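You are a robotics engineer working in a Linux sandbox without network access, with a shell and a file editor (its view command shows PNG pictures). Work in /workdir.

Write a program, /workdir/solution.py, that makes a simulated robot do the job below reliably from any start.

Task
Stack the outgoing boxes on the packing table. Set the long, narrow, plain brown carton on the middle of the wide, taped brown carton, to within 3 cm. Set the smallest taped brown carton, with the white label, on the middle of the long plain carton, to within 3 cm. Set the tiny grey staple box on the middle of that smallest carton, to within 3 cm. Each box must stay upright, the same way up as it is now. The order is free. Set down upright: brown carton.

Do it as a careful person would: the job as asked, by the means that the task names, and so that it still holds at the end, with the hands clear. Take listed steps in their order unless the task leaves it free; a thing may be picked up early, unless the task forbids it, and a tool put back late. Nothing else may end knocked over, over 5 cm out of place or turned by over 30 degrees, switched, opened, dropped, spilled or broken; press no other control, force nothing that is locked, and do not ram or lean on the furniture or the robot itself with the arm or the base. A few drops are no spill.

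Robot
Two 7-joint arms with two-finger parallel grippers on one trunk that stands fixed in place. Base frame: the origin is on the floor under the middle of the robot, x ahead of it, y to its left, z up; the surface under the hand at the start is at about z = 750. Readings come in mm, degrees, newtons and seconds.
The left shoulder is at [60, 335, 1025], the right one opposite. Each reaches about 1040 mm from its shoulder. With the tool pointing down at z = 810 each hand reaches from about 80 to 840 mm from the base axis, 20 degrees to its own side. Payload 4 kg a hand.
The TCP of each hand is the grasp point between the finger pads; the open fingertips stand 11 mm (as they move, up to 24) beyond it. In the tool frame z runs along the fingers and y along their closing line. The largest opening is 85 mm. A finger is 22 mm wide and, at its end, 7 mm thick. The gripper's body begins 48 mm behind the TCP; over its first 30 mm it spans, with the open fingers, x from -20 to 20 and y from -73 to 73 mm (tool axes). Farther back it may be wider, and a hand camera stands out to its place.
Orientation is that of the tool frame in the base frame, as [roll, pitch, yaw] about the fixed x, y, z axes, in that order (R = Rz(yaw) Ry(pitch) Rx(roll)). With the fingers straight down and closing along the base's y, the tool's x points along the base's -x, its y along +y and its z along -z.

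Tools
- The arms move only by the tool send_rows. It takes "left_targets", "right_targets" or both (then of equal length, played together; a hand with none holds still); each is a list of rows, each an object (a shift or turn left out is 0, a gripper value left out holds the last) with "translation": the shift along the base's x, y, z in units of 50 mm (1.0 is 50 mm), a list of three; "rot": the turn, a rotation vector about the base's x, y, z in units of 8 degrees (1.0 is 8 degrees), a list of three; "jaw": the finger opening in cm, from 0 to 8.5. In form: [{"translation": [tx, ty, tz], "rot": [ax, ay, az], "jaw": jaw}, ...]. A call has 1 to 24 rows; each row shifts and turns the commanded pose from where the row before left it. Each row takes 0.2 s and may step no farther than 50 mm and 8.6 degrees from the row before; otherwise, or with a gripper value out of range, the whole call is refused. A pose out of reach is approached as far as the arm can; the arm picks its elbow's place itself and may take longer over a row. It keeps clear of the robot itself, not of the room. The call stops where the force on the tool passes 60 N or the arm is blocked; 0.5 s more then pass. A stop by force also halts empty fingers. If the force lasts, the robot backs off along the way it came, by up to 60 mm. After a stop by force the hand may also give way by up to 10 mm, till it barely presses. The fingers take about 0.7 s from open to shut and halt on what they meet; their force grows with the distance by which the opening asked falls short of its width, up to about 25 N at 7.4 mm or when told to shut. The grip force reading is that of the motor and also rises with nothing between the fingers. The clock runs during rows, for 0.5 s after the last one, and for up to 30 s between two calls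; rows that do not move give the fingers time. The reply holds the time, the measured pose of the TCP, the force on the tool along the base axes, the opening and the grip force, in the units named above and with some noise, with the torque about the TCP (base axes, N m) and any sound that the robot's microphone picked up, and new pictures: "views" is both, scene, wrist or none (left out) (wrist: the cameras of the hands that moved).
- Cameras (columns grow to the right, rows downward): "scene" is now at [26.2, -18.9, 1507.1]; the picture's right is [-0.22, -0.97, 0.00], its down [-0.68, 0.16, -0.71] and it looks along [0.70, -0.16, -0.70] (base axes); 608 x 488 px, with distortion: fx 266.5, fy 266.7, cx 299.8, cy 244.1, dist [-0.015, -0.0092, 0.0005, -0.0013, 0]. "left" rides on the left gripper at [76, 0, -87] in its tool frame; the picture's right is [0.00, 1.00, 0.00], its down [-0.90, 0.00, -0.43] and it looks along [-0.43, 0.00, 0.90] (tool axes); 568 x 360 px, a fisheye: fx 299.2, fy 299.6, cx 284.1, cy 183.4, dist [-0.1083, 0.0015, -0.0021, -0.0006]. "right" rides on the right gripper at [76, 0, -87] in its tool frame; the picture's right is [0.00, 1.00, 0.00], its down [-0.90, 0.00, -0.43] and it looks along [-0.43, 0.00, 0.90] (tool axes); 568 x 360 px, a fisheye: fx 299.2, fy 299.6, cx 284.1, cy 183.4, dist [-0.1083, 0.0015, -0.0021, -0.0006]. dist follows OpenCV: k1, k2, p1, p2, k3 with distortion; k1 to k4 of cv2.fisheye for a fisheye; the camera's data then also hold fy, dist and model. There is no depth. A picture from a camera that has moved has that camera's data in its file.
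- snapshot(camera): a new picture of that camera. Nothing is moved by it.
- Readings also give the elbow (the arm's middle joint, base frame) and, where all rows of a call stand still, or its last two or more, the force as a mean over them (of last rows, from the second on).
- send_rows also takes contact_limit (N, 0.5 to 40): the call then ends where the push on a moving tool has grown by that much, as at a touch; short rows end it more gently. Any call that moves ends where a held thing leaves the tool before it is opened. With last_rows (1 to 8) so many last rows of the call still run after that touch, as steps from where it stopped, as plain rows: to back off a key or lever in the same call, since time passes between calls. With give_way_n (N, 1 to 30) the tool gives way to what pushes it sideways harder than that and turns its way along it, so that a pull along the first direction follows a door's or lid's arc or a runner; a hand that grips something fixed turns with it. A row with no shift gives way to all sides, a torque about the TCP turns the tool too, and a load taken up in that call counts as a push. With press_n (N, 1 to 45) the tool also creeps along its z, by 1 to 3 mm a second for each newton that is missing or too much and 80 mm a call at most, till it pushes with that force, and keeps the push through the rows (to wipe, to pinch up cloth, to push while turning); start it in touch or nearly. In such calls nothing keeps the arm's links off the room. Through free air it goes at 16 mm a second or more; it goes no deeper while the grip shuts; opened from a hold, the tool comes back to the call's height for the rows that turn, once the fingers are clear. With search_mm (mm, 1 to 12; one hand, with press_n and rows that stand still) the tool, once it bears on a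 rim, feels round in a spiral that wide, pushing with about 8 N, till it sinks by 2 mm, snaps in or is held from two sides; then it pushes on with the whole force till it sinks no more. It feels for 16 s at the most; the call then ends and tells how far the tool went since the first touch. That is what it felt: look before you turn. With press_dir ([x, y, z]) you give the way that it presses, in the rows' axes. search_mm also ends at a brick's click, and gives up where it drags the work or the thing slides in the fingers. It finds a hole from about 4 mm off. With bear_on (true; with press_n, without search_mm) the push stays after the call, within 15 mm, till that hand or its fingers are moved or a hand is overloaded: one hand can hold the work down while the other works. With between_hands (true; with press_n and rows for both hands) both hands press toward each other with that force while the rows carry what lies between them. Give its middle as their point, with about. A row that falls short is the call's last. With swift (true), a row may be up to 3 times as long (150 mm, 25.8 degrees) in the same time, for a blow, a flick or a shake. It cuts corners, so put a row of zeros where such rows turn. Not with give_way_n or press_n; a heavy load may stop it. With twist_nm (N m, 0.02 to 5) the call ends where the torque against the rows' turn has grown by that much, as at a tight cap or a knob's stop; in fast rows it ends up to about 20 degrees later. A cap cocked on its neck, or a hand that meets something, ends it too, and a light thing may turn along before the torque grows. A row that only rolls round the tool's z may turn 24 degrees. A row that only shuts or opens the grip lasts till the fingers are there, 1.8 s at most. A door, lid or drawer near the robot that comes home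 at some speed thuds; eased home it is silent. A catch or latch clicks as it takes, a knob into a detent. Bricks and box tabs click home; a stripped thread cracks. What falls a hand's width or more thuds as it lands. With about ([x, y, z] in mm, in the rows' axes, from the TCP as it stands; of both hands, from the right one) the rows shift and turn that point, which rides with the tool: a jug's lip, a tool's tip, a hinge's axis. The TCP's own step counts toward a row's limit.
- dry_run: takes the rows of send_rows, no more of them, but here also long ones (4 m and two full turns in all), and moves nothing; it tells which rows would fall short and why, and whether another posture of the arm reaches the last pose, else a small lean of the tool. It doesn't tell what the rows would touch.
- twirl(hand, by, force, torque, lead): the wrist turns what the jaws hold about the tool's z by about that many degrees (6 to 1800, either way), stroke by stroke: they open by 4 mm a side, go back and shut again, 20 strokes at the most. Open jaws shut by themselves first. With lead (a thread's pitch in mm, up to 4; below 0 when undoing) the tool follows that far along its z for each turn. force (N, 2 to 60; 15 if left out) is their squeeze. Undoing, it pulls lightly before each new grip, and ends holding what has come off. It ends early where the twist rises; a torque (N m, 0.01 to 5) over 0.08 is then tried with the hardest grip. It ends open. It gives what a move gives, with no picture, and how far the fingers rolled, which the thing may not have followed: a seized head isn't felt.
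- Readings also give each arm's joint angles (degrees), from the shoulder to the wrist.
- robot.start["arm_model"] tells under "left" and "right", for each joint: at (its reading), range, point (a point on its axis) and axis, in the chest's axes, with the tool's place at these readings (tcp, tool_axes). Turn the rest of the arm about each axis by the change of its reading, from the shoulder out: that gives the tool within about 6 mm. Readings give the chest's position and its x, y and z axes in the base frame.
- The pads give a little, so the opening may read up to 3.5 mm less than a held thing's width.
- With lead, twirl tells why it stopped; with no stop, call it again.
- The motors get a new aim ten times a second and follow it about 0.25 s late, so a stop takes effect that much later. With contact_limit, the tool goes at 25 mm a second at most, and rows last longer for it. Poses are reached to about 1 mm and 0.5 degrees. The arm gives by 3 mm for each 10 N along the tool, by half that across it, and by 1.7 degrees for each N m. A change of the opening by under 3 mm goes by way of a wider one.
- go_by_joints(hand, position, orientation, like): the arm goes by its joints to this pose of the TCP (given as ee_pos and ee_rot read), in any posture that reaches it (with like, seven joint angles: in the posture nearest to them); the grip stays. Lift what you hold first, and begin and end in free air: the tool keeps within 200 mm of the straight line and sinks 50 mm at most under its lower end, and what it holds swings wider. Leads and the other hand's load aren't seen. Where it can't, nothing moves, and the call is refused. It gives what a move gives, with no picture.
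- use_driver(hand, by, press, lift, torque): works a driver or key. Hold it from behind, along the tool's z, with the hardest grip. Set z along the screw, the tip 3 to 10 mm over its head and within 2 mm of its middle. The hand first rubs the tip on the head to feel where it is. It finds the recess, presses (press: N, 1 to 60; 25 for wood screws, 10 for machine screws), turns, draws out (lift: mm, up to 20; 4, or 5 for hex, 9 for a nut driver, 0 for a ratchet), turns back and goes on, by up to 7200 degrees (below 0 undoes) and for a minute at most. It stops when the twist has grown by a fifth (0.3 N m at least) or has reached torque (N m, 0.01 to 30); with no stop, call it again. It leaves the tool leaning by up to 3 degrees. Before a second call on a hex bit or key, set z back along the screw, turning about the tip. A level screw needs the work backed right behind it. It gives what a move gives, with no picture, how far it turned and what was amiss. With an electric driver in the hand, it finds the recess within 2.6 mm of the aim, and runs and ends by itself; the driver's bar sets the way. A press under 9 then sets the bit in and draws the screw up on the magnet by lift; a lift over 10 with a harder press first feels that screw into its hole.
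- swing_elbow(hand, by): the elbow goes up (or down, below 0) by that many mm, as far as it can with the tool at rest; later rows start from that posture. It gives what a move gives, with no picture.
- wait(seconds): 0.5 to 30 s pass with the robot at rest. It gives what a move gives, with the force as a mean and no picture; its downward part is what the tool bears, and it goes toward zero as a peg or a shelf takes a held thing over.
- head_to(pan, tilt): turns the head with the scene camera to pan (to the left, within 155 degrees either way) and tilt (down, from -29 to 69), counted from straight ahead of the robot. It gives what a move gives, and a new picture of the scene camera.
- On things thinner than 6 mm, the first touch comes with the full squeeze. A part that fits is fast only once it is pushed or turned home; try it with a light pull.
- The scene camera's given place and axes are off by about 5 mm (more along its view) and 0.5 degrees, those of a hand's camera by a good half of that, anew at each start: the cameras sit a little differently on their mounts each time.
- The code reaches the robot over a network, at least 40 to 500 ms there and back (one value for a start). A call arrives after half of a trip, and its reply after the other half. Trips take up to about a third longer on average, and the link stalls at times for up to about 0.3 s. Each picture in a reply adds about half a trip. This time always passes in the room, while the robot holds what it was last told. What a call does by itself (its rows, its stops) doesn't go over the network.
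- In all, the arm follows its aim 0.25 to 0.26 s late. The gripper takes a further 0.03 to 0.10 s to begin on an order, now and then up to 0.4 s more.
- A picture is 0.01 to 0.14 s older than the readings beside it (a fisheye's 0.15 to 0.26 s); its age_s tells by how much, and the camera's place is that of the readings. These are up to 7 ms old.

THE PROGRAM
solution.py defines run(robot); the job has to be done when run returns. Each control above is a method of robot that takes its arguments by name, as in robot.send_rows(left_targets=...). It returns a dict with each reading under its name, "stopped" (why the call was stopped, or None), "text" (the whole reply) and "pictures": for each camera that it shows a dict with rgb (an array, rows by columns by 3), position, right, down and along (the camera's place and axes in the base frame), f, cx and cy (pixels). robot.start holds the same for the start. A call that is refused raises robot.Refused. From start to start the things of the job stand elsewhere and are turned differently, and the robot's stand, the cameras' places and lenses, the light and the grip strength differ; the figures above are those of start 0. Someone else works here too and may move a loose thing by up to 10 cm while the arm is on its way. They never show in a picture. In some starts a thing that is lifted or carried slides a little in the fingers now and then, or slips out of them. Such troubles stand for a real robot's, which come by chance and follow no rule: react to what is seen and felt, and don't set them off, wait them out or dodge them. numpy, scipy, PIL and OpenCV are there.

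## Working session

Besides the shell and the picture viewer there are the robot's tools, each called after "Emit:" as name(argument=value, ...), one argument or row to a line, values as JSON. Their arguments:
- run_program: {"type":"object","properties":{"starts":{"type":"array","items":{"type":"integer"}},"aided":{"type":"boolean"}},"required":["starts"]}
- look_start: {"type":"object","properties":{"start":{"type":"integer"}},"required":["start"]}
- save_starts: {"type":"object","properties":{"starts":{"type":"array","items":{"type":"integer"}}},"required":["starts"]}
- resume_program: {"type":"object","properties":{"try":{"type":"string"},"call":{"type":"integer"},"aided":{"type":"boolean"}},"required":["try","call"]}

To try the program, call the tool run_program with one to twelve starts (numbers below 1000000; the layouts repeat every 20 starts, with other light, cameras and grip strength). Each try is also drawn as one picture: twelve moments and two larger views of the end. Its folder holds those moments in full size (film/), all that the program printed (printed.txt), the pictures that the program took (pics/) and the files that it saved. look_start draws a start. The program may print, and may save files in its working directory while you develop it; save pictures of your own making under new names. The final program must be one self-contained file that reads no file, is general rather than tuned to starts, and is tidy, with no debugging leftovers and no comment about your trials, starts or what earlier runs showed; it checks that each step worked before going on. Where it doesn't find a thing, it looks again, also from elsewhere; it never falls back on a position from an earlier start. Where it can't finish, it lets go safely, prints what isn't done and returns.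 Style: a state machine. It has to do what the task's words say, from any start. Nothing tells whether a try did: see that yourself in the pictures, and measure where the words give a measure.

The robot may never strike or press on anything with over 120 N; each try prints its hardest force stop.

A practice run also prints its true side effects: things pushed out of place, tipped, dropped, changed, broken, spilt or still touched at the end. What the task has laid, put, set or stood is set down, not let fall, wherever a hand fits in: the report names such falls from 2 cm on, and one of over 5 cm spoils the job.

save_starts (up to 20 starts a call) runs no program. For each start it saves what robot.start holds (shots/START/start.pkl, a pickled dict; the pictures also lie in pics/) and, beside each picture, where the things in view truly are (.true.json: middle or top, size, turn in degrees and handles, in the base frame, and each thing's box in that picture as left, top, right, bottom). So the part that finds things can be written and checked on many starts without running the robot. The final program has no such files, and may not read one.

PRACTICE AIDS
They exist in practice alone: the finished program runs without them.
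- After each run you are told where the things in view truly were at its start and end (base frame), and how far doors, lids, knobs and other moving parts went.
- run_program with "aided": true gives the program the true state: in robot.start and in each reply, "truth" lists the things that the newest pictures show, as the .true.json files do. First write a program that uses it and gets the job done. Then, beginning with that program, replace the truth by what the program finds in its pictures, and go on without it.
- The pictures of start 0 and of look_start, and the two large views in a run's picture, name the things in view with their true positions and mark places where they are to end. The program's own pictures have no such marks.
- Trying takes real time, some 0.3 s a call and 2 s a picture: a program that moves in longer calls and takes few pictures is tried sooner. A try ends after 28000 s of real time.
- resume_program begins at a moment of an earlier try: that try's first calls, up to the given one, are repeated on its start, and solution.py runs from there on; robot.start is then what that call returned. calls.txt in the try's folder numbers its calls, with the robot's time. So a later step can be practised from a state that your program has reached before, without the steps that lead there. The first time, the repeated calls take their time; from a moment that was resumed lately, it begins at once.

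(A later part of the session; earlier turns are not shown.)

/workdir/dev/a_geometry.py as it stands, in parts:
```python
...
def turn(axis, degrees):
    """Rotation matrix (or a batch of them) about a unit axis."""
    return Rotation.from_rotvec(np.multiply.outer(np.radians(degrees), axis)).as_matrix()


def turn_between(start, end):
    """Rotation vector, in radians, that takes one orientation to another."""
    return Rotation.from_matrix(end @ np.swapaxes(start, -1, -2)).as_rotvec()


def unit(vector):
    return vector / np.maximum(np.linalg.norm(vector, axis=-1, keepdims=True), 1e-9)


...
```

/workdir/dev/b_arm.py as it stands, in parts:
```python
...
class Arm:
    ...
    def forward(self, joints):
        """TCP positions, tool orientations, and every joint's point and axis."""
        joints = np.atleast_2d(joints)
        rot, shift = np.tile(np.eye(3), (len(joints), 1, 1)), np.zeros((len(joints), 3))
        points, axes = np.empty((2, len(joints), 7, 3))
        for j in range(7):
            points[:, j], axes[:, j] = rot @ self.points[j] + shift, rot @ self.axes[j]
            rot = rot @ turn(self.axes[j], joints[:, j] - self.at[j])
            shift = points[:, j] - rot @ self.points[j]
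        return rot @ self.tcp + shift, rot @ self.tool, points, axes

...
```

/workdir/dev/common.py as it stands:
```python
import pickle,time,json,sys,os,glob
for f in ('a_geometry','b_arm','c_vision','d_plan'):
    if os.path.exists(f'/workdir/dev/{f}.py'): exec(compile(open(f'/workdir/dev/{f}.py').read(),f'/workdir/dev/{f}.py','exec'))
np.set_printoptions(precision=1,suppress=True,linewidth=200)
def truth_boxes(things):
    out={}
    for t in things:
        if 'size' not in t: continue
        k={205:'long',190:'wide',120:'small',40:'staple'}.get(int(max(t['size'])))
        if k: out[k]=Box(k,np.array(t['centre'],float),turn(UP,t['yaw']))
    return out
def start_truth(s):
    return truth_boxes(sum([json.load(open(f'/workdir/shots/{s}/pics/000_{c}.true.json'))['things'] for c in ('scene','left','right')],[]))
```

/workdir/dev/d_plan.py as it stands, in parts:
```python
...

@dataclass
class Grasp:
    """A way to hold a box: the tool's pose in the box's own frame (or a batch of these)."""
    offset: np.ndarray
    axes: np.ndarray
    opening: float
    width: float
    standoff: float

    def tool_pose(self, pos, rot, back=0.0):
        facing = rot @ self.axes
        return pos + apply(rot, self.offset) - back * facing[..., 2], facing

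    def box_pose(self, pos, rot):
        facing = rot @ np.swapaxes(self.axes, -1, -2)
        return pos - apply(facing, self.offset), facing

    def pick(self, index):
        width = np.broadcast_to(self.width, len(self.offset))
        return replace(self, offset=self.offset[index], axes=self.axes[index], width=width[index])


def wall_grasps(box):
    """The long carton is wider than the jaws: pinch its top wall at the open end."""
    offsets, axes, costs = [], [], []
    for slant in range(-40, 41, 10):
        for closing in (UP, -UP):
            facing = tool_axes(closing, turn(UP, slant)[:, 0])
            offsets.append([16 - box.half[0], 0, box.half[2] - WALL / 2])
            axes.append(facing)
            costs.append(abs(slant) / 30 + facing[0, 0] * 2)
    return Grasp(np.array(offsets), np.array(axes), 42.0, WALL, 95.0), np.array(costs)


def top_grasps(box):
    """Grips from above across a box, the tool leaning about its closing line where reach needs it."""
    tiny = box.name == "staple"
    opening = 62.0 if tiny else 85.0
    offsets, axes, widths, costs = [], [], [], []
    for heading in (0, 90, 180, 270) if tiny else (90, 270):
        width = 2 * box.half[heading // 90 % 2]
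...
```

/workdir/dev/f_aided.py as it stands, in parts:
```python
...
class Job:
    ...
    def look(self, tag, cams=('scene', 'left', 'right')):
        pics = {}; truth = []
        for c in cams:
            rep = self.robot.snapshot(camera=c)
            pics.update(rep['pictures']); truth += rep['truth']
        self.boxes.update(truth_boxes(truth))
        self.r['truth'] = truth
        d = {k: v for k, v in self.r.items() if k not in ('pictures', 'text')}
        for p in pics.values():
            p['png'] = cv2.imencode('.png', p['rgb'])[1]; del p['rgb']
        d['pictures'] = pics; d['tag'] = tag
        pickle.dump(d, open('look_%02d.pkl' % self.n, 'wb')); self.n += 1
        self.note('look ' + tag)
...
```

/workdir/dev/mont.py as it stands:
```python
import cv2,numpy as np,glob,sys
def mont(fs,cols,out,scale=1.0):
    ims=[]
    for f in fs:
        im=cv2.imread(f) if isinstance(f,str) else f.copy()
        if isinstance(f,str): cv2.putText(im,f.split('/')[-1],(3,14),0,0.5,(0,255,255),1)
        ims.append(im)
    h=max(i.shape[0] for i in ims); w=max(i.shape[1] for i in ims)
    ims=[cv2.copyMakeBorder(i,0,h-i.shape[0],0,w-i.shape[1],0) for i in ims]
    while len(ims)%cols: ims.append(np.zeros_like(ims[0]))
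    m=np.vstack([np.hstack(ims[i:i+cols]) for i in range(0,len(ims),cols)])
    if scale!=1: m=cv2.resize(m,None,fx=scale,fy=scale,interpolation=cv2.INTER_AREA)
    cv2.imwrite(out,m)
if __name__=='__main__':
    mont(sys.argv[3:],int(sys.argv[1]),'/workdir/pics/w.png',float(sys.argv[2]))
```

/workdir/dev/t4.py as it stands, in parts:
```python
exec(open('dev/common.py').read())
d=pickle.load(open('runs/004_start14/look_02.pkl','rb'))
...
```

```bash
cd /workdir; cat >> dev/common.py <<'E'
def load_look(f):
    d=pickle.load(open(f,'rb'))
    for p in d['pictures'].values(): p['rgb']=cv2.imdecode(p['png'],1)
    return d
sys.path.insert(0,'/workdir/dev')
from mont import mont
E
cat > dev/t5.py <<'E'
exec(open('dev/common.py').read())
ims=[]
for run,tags in (('005_start5',[0,4,8,9,10,11,14,15]),('005_start8',[5,10,12,15])):
    for k in tags:
        d=load_look(f'runs/{run}/look_{k:02d}.pkl')
        c={0:'right',4:'left',8:'right',9:'right',10:'left',11:'right',14:'right',15:'left',5:'right',12:'right'}[k]
        im=d['pictures'][c]['rgb'][...,::-1].copy(); cv2.putText(im,d['tag']+' '+c,(3,14),0,0.5,(0,255,255),1); ims.append(im)
mont(ims,3,'pics/w.png')
E
python3 dev/t5.py
```

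```text
(no output)
```

View /workdir/pics/w.png

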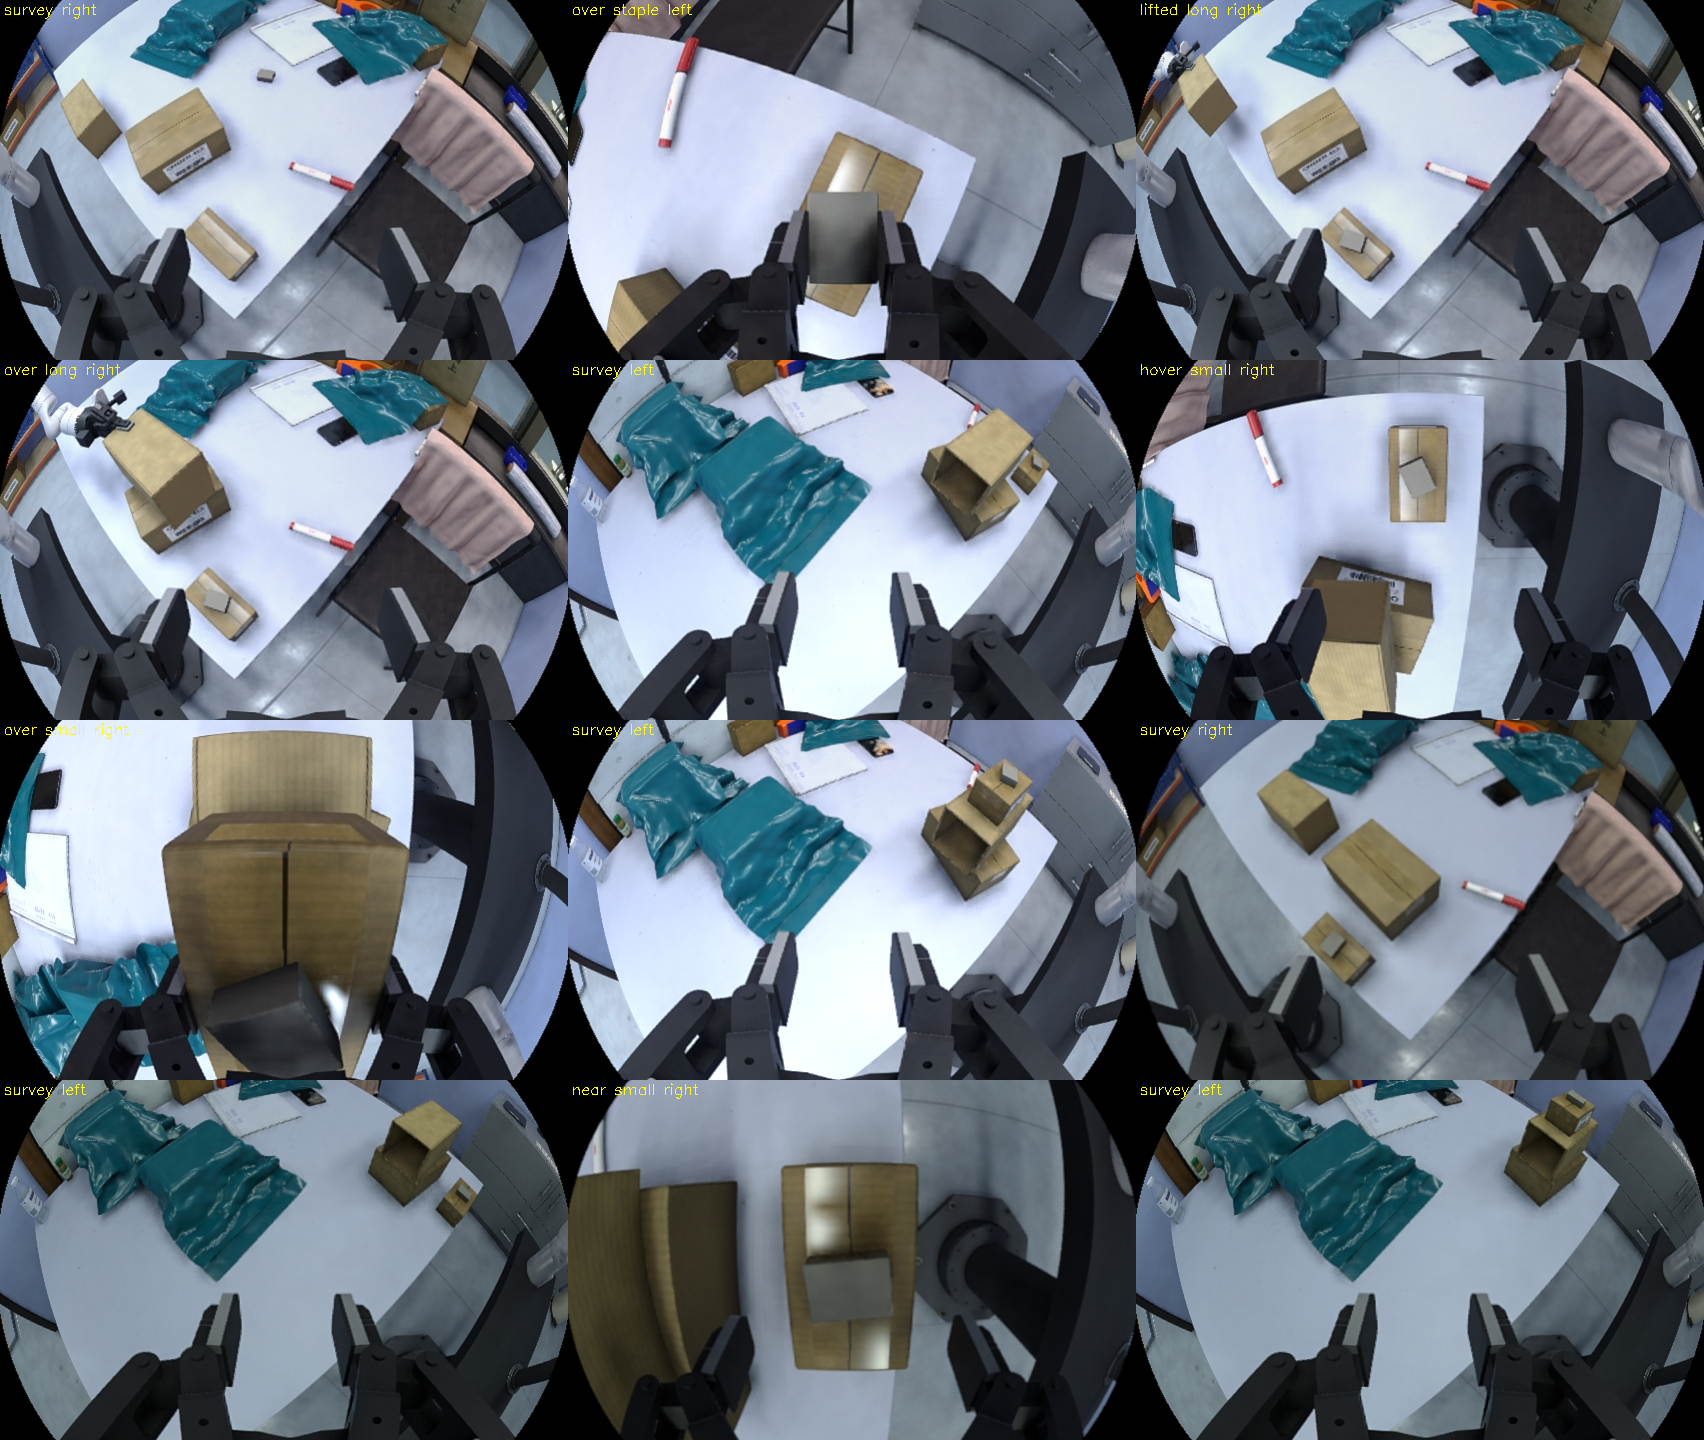

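```bash
cd /workdir; cat > dev/c_vision.py <<'E'

# ---------------------------------------------------------------- vision

def outline(size, count):
    """Points along a box's twelve edges, with each edge's direction and its two face normals."""
    eye, half = np.eye(3), np.array(size) / 2
    rows = [(half * (share * eye[a] + s * eye[a - 1] + t * eye[a - 2]), eye[a], s * eye[a - 1], t * eye[a - 2])
            for a in range(3) for s in (-1, 1) for t in (-1, 1)
            for share in np.linspace(-1, 1, 2 * count + 1)[1::2]]
    return np.array(rows, np.float32).transpose(1, 0, 2)


def ramp(value, zero, one):
    return np.clip((value - zero) / (one - zero), 0, 1)


class View:
    """One picture: its camera model, its colours, and what the robot itself hides in it."""

    def __init__(self, picture, on_hand, robot_balls):
        self.position = np.array(picture["position"], np.float32)
        self.axes = np.array([picture[key] for key in ("right", "down", "along")], np.float32).T
        self.focal = np.array([picture["f"], picture.get("fy", picture["f"])], np.float32)
        self.centre = np.array([picture["cx"], picture["cy"]], np.float32)
        self.dist = np.array(picture.get("dist", np.zeros(5)), np.float32)
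        self.fisheye = picture.get("model") == "fisheye"
        self.on_hand = on_hand
        rgb = cv2.GaussianBlur(picture["rgb"].astype(np.float32), (0, 0), 0.6)
        self.clear_range = self.measure_clear_range(rgb.shape[:2], *robot_balls)
        self.layers = self.describe(rgb)

    def project(self, points):
        x, y, z = np.moveaxis((points - self.position) @ self.axes, -1, 0)
        if self.fisheye:
            radius = np.hypot(x, y) + 1e-6
            angle = np.minimum(np.arctan2(radius, z), 1.5)
            scale = angle * np.polyval(np.r_[self.dist[3::-1], 1], angle ** 2) / radius
            x, y = x * scale, y * scale
        else:
            k1, k2, p1, p2, k3 = self.dist
            x, y = (np.clip(part / np.maximum(z, 1e-3), -1.6, 1.6) for part in (x, y))
            r2 = x * x + y * y
            scale = 1 + r2 * (k1 + r2 * (k2 + r2 * k3))
            x, y = (x * scale + 2 * p1 * x * y + p2 * (r2 + 2 * x * x),
                    y * scale + 2 * p2 * x * y + p1 * (r2 + 2 * y * y))
        return (np.stack([x, y], axis=-1) * self.focal + self.centre).astype(np.float32)

    def measure_clear_range(self, shape, centres, radii):
        """For each pixel, how far the camera sees before the robot is in the way."""
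        rows, columns = np.mgrid[2:shape[0]:4, 2:shape[1]:4]
        pixels = np.stack([columns, rows], axis=-1).reshape(-1, 1, 2).astype(np.float64)
        (fx, fy), (cx, cy) = self.focal, self.centre
        matrix = np.array([[fx, 0, cx], [0, fy, cy], [0, 0, 1]], float)
        undistort = cv2.fisheye.undistortPoints if self.fisheye else cv2.undistortPoints
        flat = undistort(pixels, matrix, self.dist.astype(float))[:, 0]
        rays = unit(np.c_[flat, np.ones(len(flat))]) @ self.axes.T
        offsets = centres - self.position
        ranges = np.linalg.norm(offsets, axis=1)
        radii = radii + 3 + ranges * 0.008
        along = rays @ offsets.T
        hit = (along > 0) & (ranges ** 2 - along ** 2 < radii ** 2) & (ranges > radii + 22)
        clear = np.where(hit, ranges, 1e4).min(1)
        if self.fisheye:
            clear[np.linalg.norm(pixels[:, 0] - self.centre, axis=1) > 0.92 * fx] = 0
        return cv2.resize(clear.reshape(rows.shape).astype(np.float32), shape[::-1], interpolation=cv2.INTER_NEAREST)

    def describe(self, rgb):
        """Layers of brightness, warmth, likeness to brown card and likeness to the grey box."""
        red, green, blue = np.moveaxis(np.log(rgb + 12), -1, 0)
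        warmth, tint = red - blue, red - green
        table = np.mgrid[350:950:15, -400:600:15, TABLE:TABLE + 1].reshape(3, 1, -1).T
        spots = self.sample(np.dstack([green, warmth, tint]), table)[self.in_sight(table, ())]
        spots = spots[(np.abs(spots[:, 1] + 0.1) < 0.35) & (np.abs(spots[:, 2]) < 0.25)]
        white = np.array([5.1, -0.1, 0.0])
        if len(spots) > 20:
            white = np.median(spots[spots[:, 0] >= np.median(spots[:, 0])], axis=0)
        light, warmth, tint = green - white[0], warmth - white[1], tint - white[2]
        brown = ramp(warmth, 0.25, 0.5) * ramp(tint, 0.65, 0.45) * ramp(tint, -0.15, 0.0)
        grey = ramp(warmth, -0.02, 0.1) * ramp(warmth, 0.65, 0.45) * ramp(np.abs(tint - 0.07), 0.25, 0.15)
        grey *= ramp(light, 0.0, -0.12) * ramp(light, -1.9, -1.4)
        return np.dstack([light, warmth, brown, grey]).astype(np.float32)

    def sample(self, image, points):
        return cv2.remap(image, self.project(points), None, cv2.INTER_LINEAR)

    def in_sight(self, points, boxes):
        """Which points lie in the picture, with neither the robot nor one of the boxes before them."""
        rays = points - self.position
        clear = self.sample(self.clear_range, points) > np.linalg.norm(rays, axis=-1)
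        for box in boxes:
            eye, way = (self.position - box.pos) @ box.rot, rays @ box.rot.astype(np.float32) + 1e-6
            middle, spread = -eye / way, (box.half + [1.5, 1.5, -1.5]) / np.abs(way)
            enter, leave = (middle - spread).max(-1), (middle + spread).min(-1)
            clear &= (enter > leave) | (enter > 1) | (leave < 0)
        return clear

    def error(self, pos):
        """How far off, in mm, the camera's mount may make a thing at this place look."""
        distance = np.linalg.norm(pos - self.position)
        return 1.5 + 0.006 * distance if self.on_hand else 5 + 0.008 * distance

    def support(self, name, pos, rot, others, band):
        """For poses of a box: the share of its outline that the picture bears out, and the share in sight.

        An edge is borne out where the box's colour lies `band` mm inside it and another as far outside.
        """
        points, runs, face, other_face = (part @ rot.astype(np.float32).transpose(0, 2, 1)
                                          for part in outline(SIZES[name], 3 if band > 4 else 7))
        length = np.repeat(SIZES[name], points.shape[1] // 3)
        points = points + pos[:, None].astype(np.float32)
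        ranges = np.linalg.norm(points - self.position, axis=-1, keepdims=True)
        rays = (points - self.position) / ranges
        facing = ((face * rays).sum(-1) < 0).astype(int) + ((other_face * rays).sum(-1) < 0)
        across = np.cross(runs, rays)
        weight = np.array([0, 1, 0.4])[facing] * np.linalg.norm(across, axis=-1) * length
        weight /= weight.sum(1, keepdims=True)
        across = unit(across) * np.sign((across * (face + other_face)).sum(-1, keepdims=True))
        pixel = ranges / self.focal[0]
        reach = np.maximum(band, pixel)
        inside, outside = (self.sample(self.layers, points + side * reach * across) for side in (-1, 1))
        deeper = self.sample(self.layers, points - (reach + np.maximum(pixel, 1.5)) * across)
        colour = np.maximum(inside, deeper)[..., 3 if name == "staple" else 2]
        contrast = np.linalg.norm((inside - outside)[..., :2], axis=-1)
        weight *= self.in_sight(points, others)
        return (weight * (0.15 + 0.85 * colour) * contrast / (contrast + 0.15)).sum(1), weight.sum(1)


def match(views, name, pos, rot, others, band):
    """How well poses of a box agree with the pictures, from 0 to 1."""
    borne_out, in_sight = np.sum([view.support(name, pos, rot, others, band) for view in views], axis=0)
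    return borne_out / (in_sight + 0.1)


def refine(views, box, others, steps, lift=False):
    """Shifts and turns a box, in ever finer steps, to where it fits the pictures best."""
    start, arm = box.pos, np.linalg.norm(box.half[:2])
    moves = np.stack(np.meshgrid(*[(0, -1, 1)] * 3, (0, -1, 1) if lift else (0,)), axis=-1).reshape(-1, 4)
    for step in steps:
        for _ in range(6):
            pos = box.pos + step * moves[:, [0, 1, 3]]
            rot = turn(UP, np.degrees(step * moves[:, 2] / arm)) @ box.rot
            scores = match(views, box.name, pos, rot, others, 1.4 * step)
            scores -= (((pos - start) / [150, 150, 40]) ** 2).sum(1)
            best = scores.argmax()
            box = Box(box.name, pos[best], rot[best])
            if best == 0:
                break
    return box

E
cat > dev/v1.py <<'E'
exec(open('dev/common.py').read())
def views_of(d):
    A={h:Arm(d['arm_model'][h],[0,0,1024.8],np.eye(3)) for h in HANDS}
    bs=[A[h].balls([d[h+'_joint angles']],d[h+'_opening']) for h in HANDS]
    balls=(np.concatenate([b[0][0] for b in bs]),np.concatenate([b[1] for b in bs]))
    return {c:View(p,c!='scene',balls) for c,p in d['pictures'].items()}
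def draw(im,v,b,col):
    P=outline(SIZES[b.name],12)[0]@b.rot.T+b.pos
    uv=v.project(P).reshape(12,-1,2)
    cv2.polylines(im,[(u*8).astype(np.int32) for u in uv],False,col,1,cv2.LINE_AA,3)
if __name__=='__main__':
    ims=[]
    for run,k,c in (('005_start5',0,'right'),('005_start8',12,'right'),('005_start7',4,'left'),('005_start3',7,'scene')):
        d=load_look(f'runs/{run}/look_{k:02d}.pkl'); t=time.time(); V=views_of(d); print(time.time()-t); v=V[c]
        im=d['pictures'][c]['rgb'][...,::-1].copy()
        im[v.clear_range<5000]=im[v.clear_range<5000]//2+np.uint8([0,0,100])
        for b in truth_boxes(d['truth']).values(): draw(im,v,b,(0,255,0))
        ims+=[im[-360:,:568] if c!='scene' else im[40:400,:568]]+[cv2.cvtColor((v.layers[...,i]*255).astype(np.uint8),cv2.COLOR_GRAY2BGR)[(40 if c=='scene' else 0):,:568][:360] for i in (2,3)]
    mont(ims,3,'pics/w.png',0.9)
E
python3 dev/v1.py; grep -h -B3 -A1 "look hover long" runs/005_start12/log.txt | cut -c1-200
```

```text
0.17543244361877441
0.15673065185546875
0.14597821235656738
0.18913865089416504
 71.6 look survey   []
plan long left -0.017373619984670685
 78.2 hover True [364.4, 522.0, 973.8] [0.4, 0.0, 0.2] 62.0 0.1  []
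 79.4 look hover long   []
 81.8 near True [364.0, 521.8, 861.4] [0.5, -0.1, -1.1] 42.2 0.1  ['open205[418.0, 290.0, 807.0] y-90 t0']
--
 87.8 look survey   []
plan long left -0.017373619984670685
 94.3 hover True [385.6, 466.1, 974.2] [-0.2, -0.5, -0.1] 42.2 0.1  []
 95.1 look hover long   []
 98.3 near True [385.3, 465.5, 862.9] [-0.5, 0.3, 0.5] 42.2 0.0  []
```

View /workdir/pics/w.png

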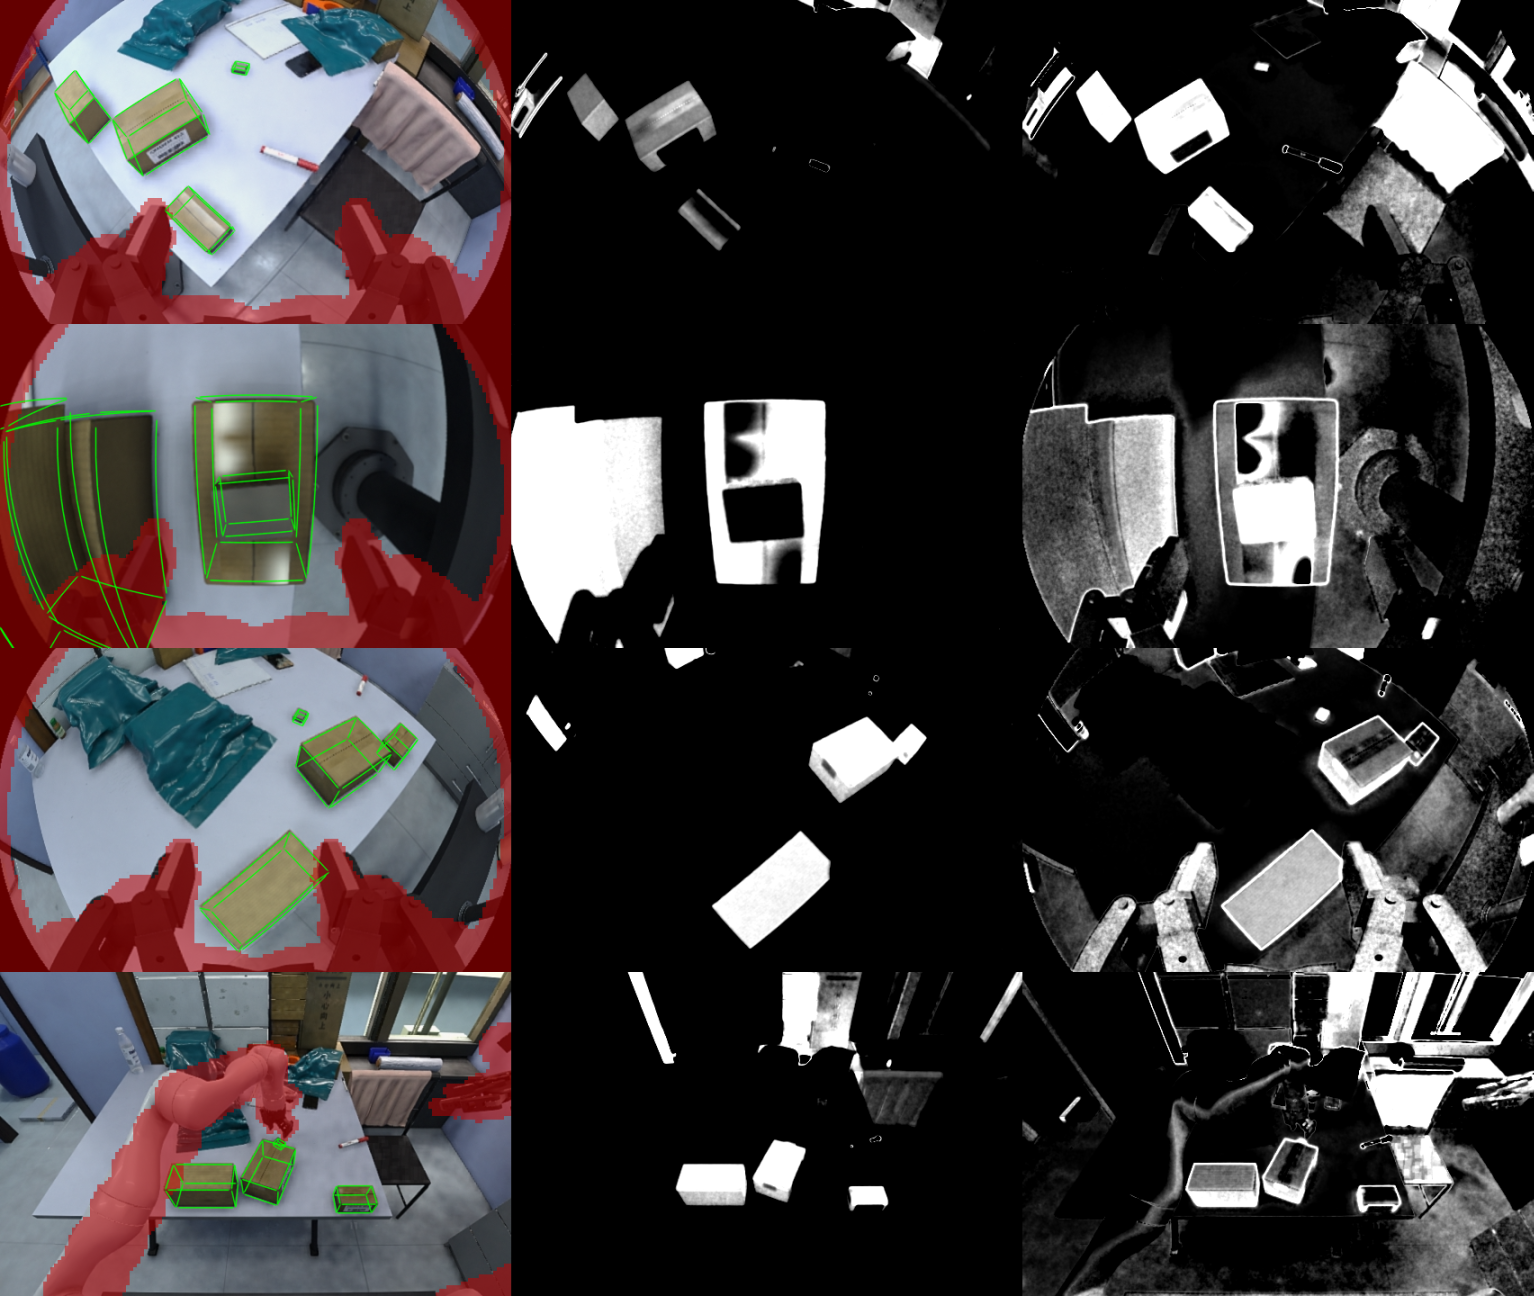

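```bash
cd /workdir; cat > dev/v2.py <<'E'
exec(open('dev/v1.py').read().split("if __name__")[0])
np.set_printoptions(precision=2)
rows=[]
for s in range(20):
    d=pickle.load(open(f'shots/{s}/start.pkl','rb')); V=views_of(d); B=start_truth(s)
    for c,v in V.items():
        rgb=cv2.GaussianBlur(d['pictures'][c]['rgb'].astype(np.float32),(0,0),0.6)
        r,g,b=np.moveaxis(np.log(rgb+12),-1,0); F=np.dstack([g,r-b,r-g])
        def at(P,ex=None):
            P=P[None]; ok=v.in_sight(P,[x for x in B.values() if x.name!=ex]); x=v.sample(F,P)[ok]
            return np.median(x,0) if len(x)>=len(P[0])*0.5 else np.full(3,np.nan)
        G=np.mgrid[-1:1:5j,-1:1:5j].reshape(2,-1).T
        top=lambda b,k:b.pos+np.c_[G*k,np.ones(25)]*b.half@b.rot.T
        st=B['staple']
        tab=at(np.c_[st.pos[:2]+60*np.c_[np.cos(np.arange(25)),np.sin(np.arange(25))],np.full(25,750)])
        rows.append(np.r_[s,c=='scene',tab,at(top(B['wide'],.8),'wide')-tab,at(top(B['long'],.8),'long')-tab,at(top(B['small'],.8),'small')-tab,at(top(st,.2),'staple')-tab])
R=np.array(rows)
for nm,i in (('table',2),('wide',5),('long',8),('small',11),('staple',14)):
    print(nm,[np.nanpercentile(R[:,i+k],[0,10,50,90,100]).round(2).tolist() for k in range(3)])
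print('ratio',np.nanpercentile(R[:,15]/R[:,6],[0,10,50,90,100]))
print(R[np.argsort(R[:,6])[:8]][:,[0,1,2,3,4,5,6,7,14,15,16]])
E
python3 dev/v2.py
```

```text
table [[4.77, 5.06, 5.23, 5.42, 5.53], [-0.25, -0.19, -0.13, -0.03, 0.05], [-0.1, -0.09, -0.05, 0.01, 0.06]]
wide [[-0.48, -0.44, -0.39, -0.35, -0.3], [0.4, 0.53, 0.58, 0.62, 0.64], [0.12, 0.13, 0.15, 0.17, 0.18]]
long [[-0.34, -0.31, -0.24, -0.19, -0.12], [0.36, 0.48, 0.54, 0.58, 0.6], [0.07, 0.1, 0.13, 0.14, 0.14]]
small [[-0.66, -0.56, -0.51, -0.43, -0.22], [0.35, 0.57, 0.64, 0.67, 0.7], [0.1, 0.15, 0.18, 0.19, 0.2]]
staple [[-0.56, -0.43, -0.37, -0.32, -0.21], [0.11, 0.16, 0.21, 0.24, 0.26], [0.04, 0.04, 0.05, 0.06, 0.08]]
ratio [0.2  0.3  0.37 0.43 0.45]
[[ 5.    0.    5.53 -0.11 -0.05 -0.38  0.4   0.13 -0.36  0.13  0.06]
 [18.    0.    5.27 -0.13 -0.05 -0.32  0.51  0.14 -0.39  0.22  0.06]
 [ 2.    0.    5.36 -0.01  0.03 -0.36  0.51  0.12 -0.37  0.22  0.06]
 [12.    0.    5.23 -0.19 -0.09 -0.35  0.53  0.14 -0.35  0.21  0.04]
 [ 2.    0.    5.32 -0.02  0.04 -0.39  0.53  0.12 -0.34  0.24  0.07]
 [ 2.    1.    5.21  0.05  0.06 -0.38  0.54  0.13 -0.21  0.11  0.04]
 [ 5.    1.    5.42 -0.25 -0.1  -0.37  0.54  0.14 -0.33  0.2   0.05]
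 [ 7.    0.    5.21 -0.13 -0.05 -0.4   0.55  0.14 -0.37  0.22  0.05]]
```

```bash
cd /workdir; python3 - <<'E'
s=open('dev/c_vision.py').read()
a=s.index("        table = np.mgrid[350"); b=s.index("    def sample(self")
s=s[:a]+'''        table = np.mgrid[350:950:10, -450:600:10, TABLE:TABLE + 1].reshape(3, 1, -1).T
        spots = self.sample(np.dstack([green, warmth, tint]), table)[self.in_sight(table, ())]
        plain = spots[(np.abs(spots[:, 1] + 0.1) < 0.25) & (np.abs(spots[:, 2]) < 0.2) & (spots[:, 0] > 4.2)]
        white = np.array([5.1, -0.1, -0.05])
        if len(plain) > 20:
            white = np.median(plain[plain[:, 0] >= np.median(plain[:, 0])], axis=0)
        spots = spots - white
        card = spots[(spots[:, 1] > 0.28) & (spots[:, 2] > 0) & (spots[:, 2] < 0.3), 1]
        light, warmth, tint = green - white[0], warmth - white[1], tint - white[2]
        share = warmth / (np.median(card) if len(card) > 40 else 0.55)
        brown = ramp(share, 0.45, 0.7) * ramp(tint, 0.55, 0.35) * ramp(tint, -0.1, 0.0)
        grey = ramp(share, -0.05, 0.2) * ramp(share, 0.8, 0.6) * ramp(np.abs(tint - 0.05), 0.22, 0.12)
        grey *= ramp(light, 0.0, -0.12) * ramp(light, -1.9, -1.4)
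        return np.dstack([light, warmth, brown, grey]).astype(np.float32)

'''+s[b:]
s+='''
@dataclass
class Sighting:
    box: Box
    quality: float
    in_sight: float
    error: float


def measure(views, box, others):
    """Fits a box to each picture by itself and merges the fits, trusting near cameras most."""
    fits = []
    for view in views:
        pixel = np.linalg.norm(box.pos - view.position) / view.focal[0]
        if view.support(box.name, box.pos[None], box.rot[None], others, 2)[1][0] < 0.25:
            continue
        steps = [step for step in (5, 2.5, 1.2, 0.6) if step > 0.3 * pixel]
        fit = refine([view], box, others, steps, lift=True)
        borne_out, in_sight = np.ravel(view.support(box.name, fit.pos[None], fit.rot[None], others, 1.5))
        fits.append((*fit.pos[:2], turn_between(box.rot, fit.rot)[2], borne_out / (in_sight + 0.03), in_sight,
                     (in_sight / np.hypot(view.error(box.pos), 0.5 * pixel)) ** 2 + 1e-9))
    if not fits:
        return Sighting(box, 0.0, 0.0, np.inf)
    x, y, swing, quality, in_sight, weight = np.array(fits).T
    trust = weight * quality ** 4 + 1e-12
    pos = np.r_[np.average([x, y], axis=1, weights=trust), box.pos[2]]
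    rot = turn(UP, np.degrees(np.average(swing, weights=trust))) @ box.rot
    return Sighting(Box(box.name, pos, rot), np.average(quality, weights=weight), in_sight.sum(), weight.sum() ** -0.5)


def search(views, name, others, side=np.eye(3)):
    """Looks for a box, lying on the given side, all over the table and on top of larger boxes."""
    half = np.abs(side) @ SIZES[name] / 2
    tiny = name == "staple"
    pitch = 6 if tiny else 12
    grid = np.mgrid[280:1000:pitch, -560:700:pitch, 0:1].reshape(3, -1).T + 0.0
    places = [grid + UP * (TABLE + half[2])]
    for base in others:
        if np.prod(SIZES[base.name]) > np.prod(SIZES[name]) or (name, base.name) == ("long", "wide"):
            places.append(grid[base.distance(grid + UP * base.pos[2]) < 0] + UP * (base.top + half[2]))
    places = np.concatenate(places)
    for other in others:
        places = places[other.distance(places) > half.min() - 6]
    probes = places[:, None] + CORNERS * half.min() * 0.5
    alike = seen = 0
    for view in views:
        visible = view.in_sight(probes, others)
        alike = alike + (view.sample(view.layers, probes)[..., 3 if tiny else 2] * visible).sum(1)
        seen = seen + visible.sum(1)
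    likeness = alike / (seen + 2)
    chosen = np.argsort(-likeness)[:700]
    places = places[chosen[likeness[chosen] > 0.3]]
    if not len(places):
        return None
    turns = turn(UP, np.arange(0, 180, 20 if tiny else 12)) @ side
    scores = np.array([match(views, name, places, np.broadcast_to(rot, (len(places), 3, 3)), others, 0.75 * pitch)
                       for rot in turns])
    best, found = scores.max(0), []
    for _ in range(3):
        index = best.argmax()
        if best[index] <= 0.25:
            break
        box = refine(views, Box(name, places[index], turns[scores[:, index].argmax()]), others, (pitch / 2,))
        found.append(measure(views, box, others))
        best[np.linalg.norm(places - places[index], axis=1) < 2.5 * pitch] = 0
    return max(found, key=lambda seen: seen.quality * seen.in_sight / (seen.in_sight + 0.15), default=None)

'''
open('dev/c_vision.py','w').write(s)
E
cat > dev/v3.py <<'E'
exec(open('dev/v1.py').read().split("if __name__")[0])
def err(b,t): return np.linalg.norm((b.pos-t.pos)),abs((b.yaw-t.yaw+90)%180-90)
items=[(f'shot{s}',pickle.load(open(f'shots/{s}/start.pkl','rb')),start_truth(s)) for s in range(0,20,2)]
for f in sorted(glob.glob('runs/00[45]*/look_00.pkl')):
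    d=load_look(f); items.append((f[5:16],d,truth_boxes(d['truth'])))
for nm,d,T in items:
    t=time.time(); V=list(views_of(d).values()); B={}; line=nm
    for name in SIZES:
        s=search(V,name,list(B.values()))
        if s is None: line+=f' | {name} none'; continue
        B[name]=s.box
        line+=' | %s e%.0f a%.0f q%.2f v%.1f'%(name[:2],*err(s.box,T[name]),s.quality,s.in_sight)
    print(line,'t%.1f'%(time.time()-t),flush=True)
E
python3 dev/v3.py
```

```text
shot0 | wi e3 a0 q0.68 v2.7 | lo e4 a0 q0.63 v2.8 | sm e0 a0 q0.58 v3.0 | st e6 a1 q0.64 v2.0 t9.0
shot2 | wi e3 a0 q0.67 v2.9 | lo e4 a0 q0.68 v3.0 | sm e1 a0 q0.53 v2.7 | st e2 a0 q0.64 v3.0 t8.6
shot4 | wi e6 a0 q0.65 v2.9 | lo e2 a0 q0.68 v2.9 | sm e12 a1 q0.52 v3.0 | st e7 a2 q0.55 v2.6 t9.6
shot6 | wi e3 a0 q0.66 v2.7 | lo e5 a0 q0.69 v2.6 | sm e7 a1 q0.56 v2.7 | st e7 a2 q0.59 v2.5 t8.8
shot8 | wi e5 a0 q0.64 v2.9 | lo e3 a0 q0.70 v3.0 | sm e3 a0 q0.61 v3.0 | st e3 a2 q0.59 v2.7 t8.6
shot10 | wi e7 a0 q0.68 v2.9 | lo e3 a0 q0.65 v3.0 | sm e6 a0 q0.56 v2.8 | st e3 a1 q0.58 v1.2 t7.9
shot12 | wi e6 a0 q0.67 v2.9 | lo e5 a0 q0.60 v2.8 | sm e4 a0 q0.54 v3.0 | st e5 a1 q0.55 v1.5 t10.0
shot14 | wi e3 a0 q0.66 v2.6 | lo e4 a0 q0.67 v2.4 | sm e5 a1 q0.49 v3.0 | st e2 a2 q0.55 v1.8 t16.4
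shot16 | wi e9 a0 q0.56 v2.6 | lo e6 a1 q0.56 v3.0 | sm e7 a0 q0.48 v2.9 | st e389 a16 q0.66 v0.8 t10.5
shot18 | wi e3 a0 q0.66 v3.0 | lo e1 a1 q0.68 v3.0 | sm e10 a1 q0.57 v3.0 | st e7 a1 q0.59 v2.0 t16.1
004_start0/ | wi e6 a0 q0.68 v3.0 | lo e4 a0 q0.69 v2.9 | sm e4 a0 q0.61 v3.0 | st e9 a1 q0.64 v3.0 t12.7
004_start14 | wi e9 a0 q0.62 v3.0 | lo e7 a0 q0.65 v2.9 | sm e6 a2 q0.52 v3.0 | st e5 a0 q0.59 v2.2 t12.0
004_start9/ | wi e4 a0 q0.70 v3.0 | lo e3 a0 q0.68 v2.9 | sm e8 a1 q0.56 v3.0 | st e5 a1 q0.66 v2.0 t15.6
005_start1/ | wi e3 a1 q0.59 v3.0 | lo e6 a0 q0.63 v2.9 | sm e2 a1 q0.57 v2.9 | st e7 a2 q0.57 v3.0 t12.0
005_start10 | wi e5 a0 q0.65 v3.0 | lo e6 a0 q0.63 v2.8 | sm e2 a1 q0.58 v2.7 | st e5 a1 q0.59 v2.4 t16.4
005_start11 | wi e1 a1 q0.63 v3.0 | lo e1 a0 q0.68 v3.0 | sm e3 a1 q0.52 v2.8 | st e2 a1 q0.63 v3.0 t12.6
005_start12 | wi e8 a0 q0.58 v3.0 | lo e5 a0 q0.66 v2.7 | sm e3 a0 q0.60 v2.9 | st e8 a1 q0.54 v3.0 t10.5
005_start14 | wi e8 a1 q0.61 v3.0 | lo e7 a0 q0.64 v2.9 | sm e7 a1 q0.51 v3.0 | st e5 a1 q0.59 v2.2 t7.1
005_start2/ | wi e3 a0 q0.65 v3.0 | lo e3 a0 q0.58 v2.9 | sm e2 a1 q0.53 v2.6 | st e4 a1 q0.64 v3.0 t7.7
005_start3/ | wi e3 a1 q0.53 v3.0 | lo e3 a0 q0.65 v2.9 | sm e1 a0 q0.56 v3.0 | st e6 a1 q0.52 v3.0 t7.7
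005_start4/ | wi e6 a0 q0.66 v3.0 | lo e6 a0 q0.61 v3.0 | sm e4 a0 q0.60 v3.0 | st e7 a3 q0.59 v3.0 t9.6
005_start5/ | wi e4 a0 q0.57 v3.0 | lo e5 a0 q0.67 v2.9 | sm e5 a0 q0.56 v2.9 | st e355 a72 q0.44 v3.0 t7.6
005_start6/ | wi e7 a1 q0.62 v3.0 | lo e10 a0 q0.67 v2.8 | sm e4 a0 q0.58 v3.0 | st e8 a1 q0.58 v3.0 t10.0
005_start7/ | wi e6 a0 q0.69 v3.0 | lo e5 a0 q0.67 v3.0 | sm e5 a0 q0.59 v2.8 | st e8 a1 q0.60 v3.0 t7.9
005_start8/ | wi e4 a0 q0.63 v3.0 | lo e3 a0 q0.65 v3.0 | sm e3 a1 q0.58 v2.9 | st e2 a1 q0.62 v2.7 t9.6
```

```bash
cd /workdir; cat > dev/v4.py <<'E'
exec(open('dev/v1.py').read().split("if __name__")[0])
ims=[]
for d,T in ((pickle.load(open(f'shots/16/start.pkl','rb')),start_truth(16)),(load_look('runs/005_start5/look_00.pkl'),start_truth(5))):
    Vd=views_of(d); V=list(Vd.values()); O=[T[n] for n in T if n!='staple']
    s=search(V,'staple',O); print(s.box.pos,s.quality, 'true',measure(V,T['staple'],O))
    for c,v in Vd.items():
        im=d['pictures'][c]['rgb'][...,::-1].copy(); draw(im,v,s.box,(0,0,255)); 
        g=cv2.cvtColor((v.layers[...,3]*255).astype(np.uint8),cv2.COLOR_GRAY2BGR)
        row=[]
        for b in (s.box,T['staple']):
            u=v.project(b.pos).astype(int)
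            for I in (im,g):
                row.append(cv2.resize(cv2.getRectSubPix(I,(60,60),tuple(u.astype(float))),None,fx=2.5,fy=2.5))
        ims.append(np.hstack(row))
mont(ims,2,'pics/w.png')
E
python3 dev/v4.py
```

```text
[ 858.3 -458.8  759. ] 0.6630225564027799 true Sighting(box=Box(name='staple', pos=array([896.3, -75.1, 759. ]), rot=array([[ 0.5,  0.9,  0. ],
       [-0.9,  0.5,  0. ],
       [ 0. ,  0. ,  1. ]])), quality=np.float64(0.5915231589354338), in_sight=np.float64(2.75227667415287), error=np.float64(4.6406953378155205))
[ 867.5 -374.7  759. ] 0.44308965814457707 true Sighting(box=Box(name='staple', pos=array([794.9, -28.5, 759. ]), rot=array([[-0.4, -0.9,  0. ],
       [ 0.9, -0.4,  0. ],
       [ 0. ,  0. ,  1. ]])), quality=np.float64(0.41415843683882564), in_sight=np.float64(2.999999999999999), error=np.float64(4.1907821635283735))
```

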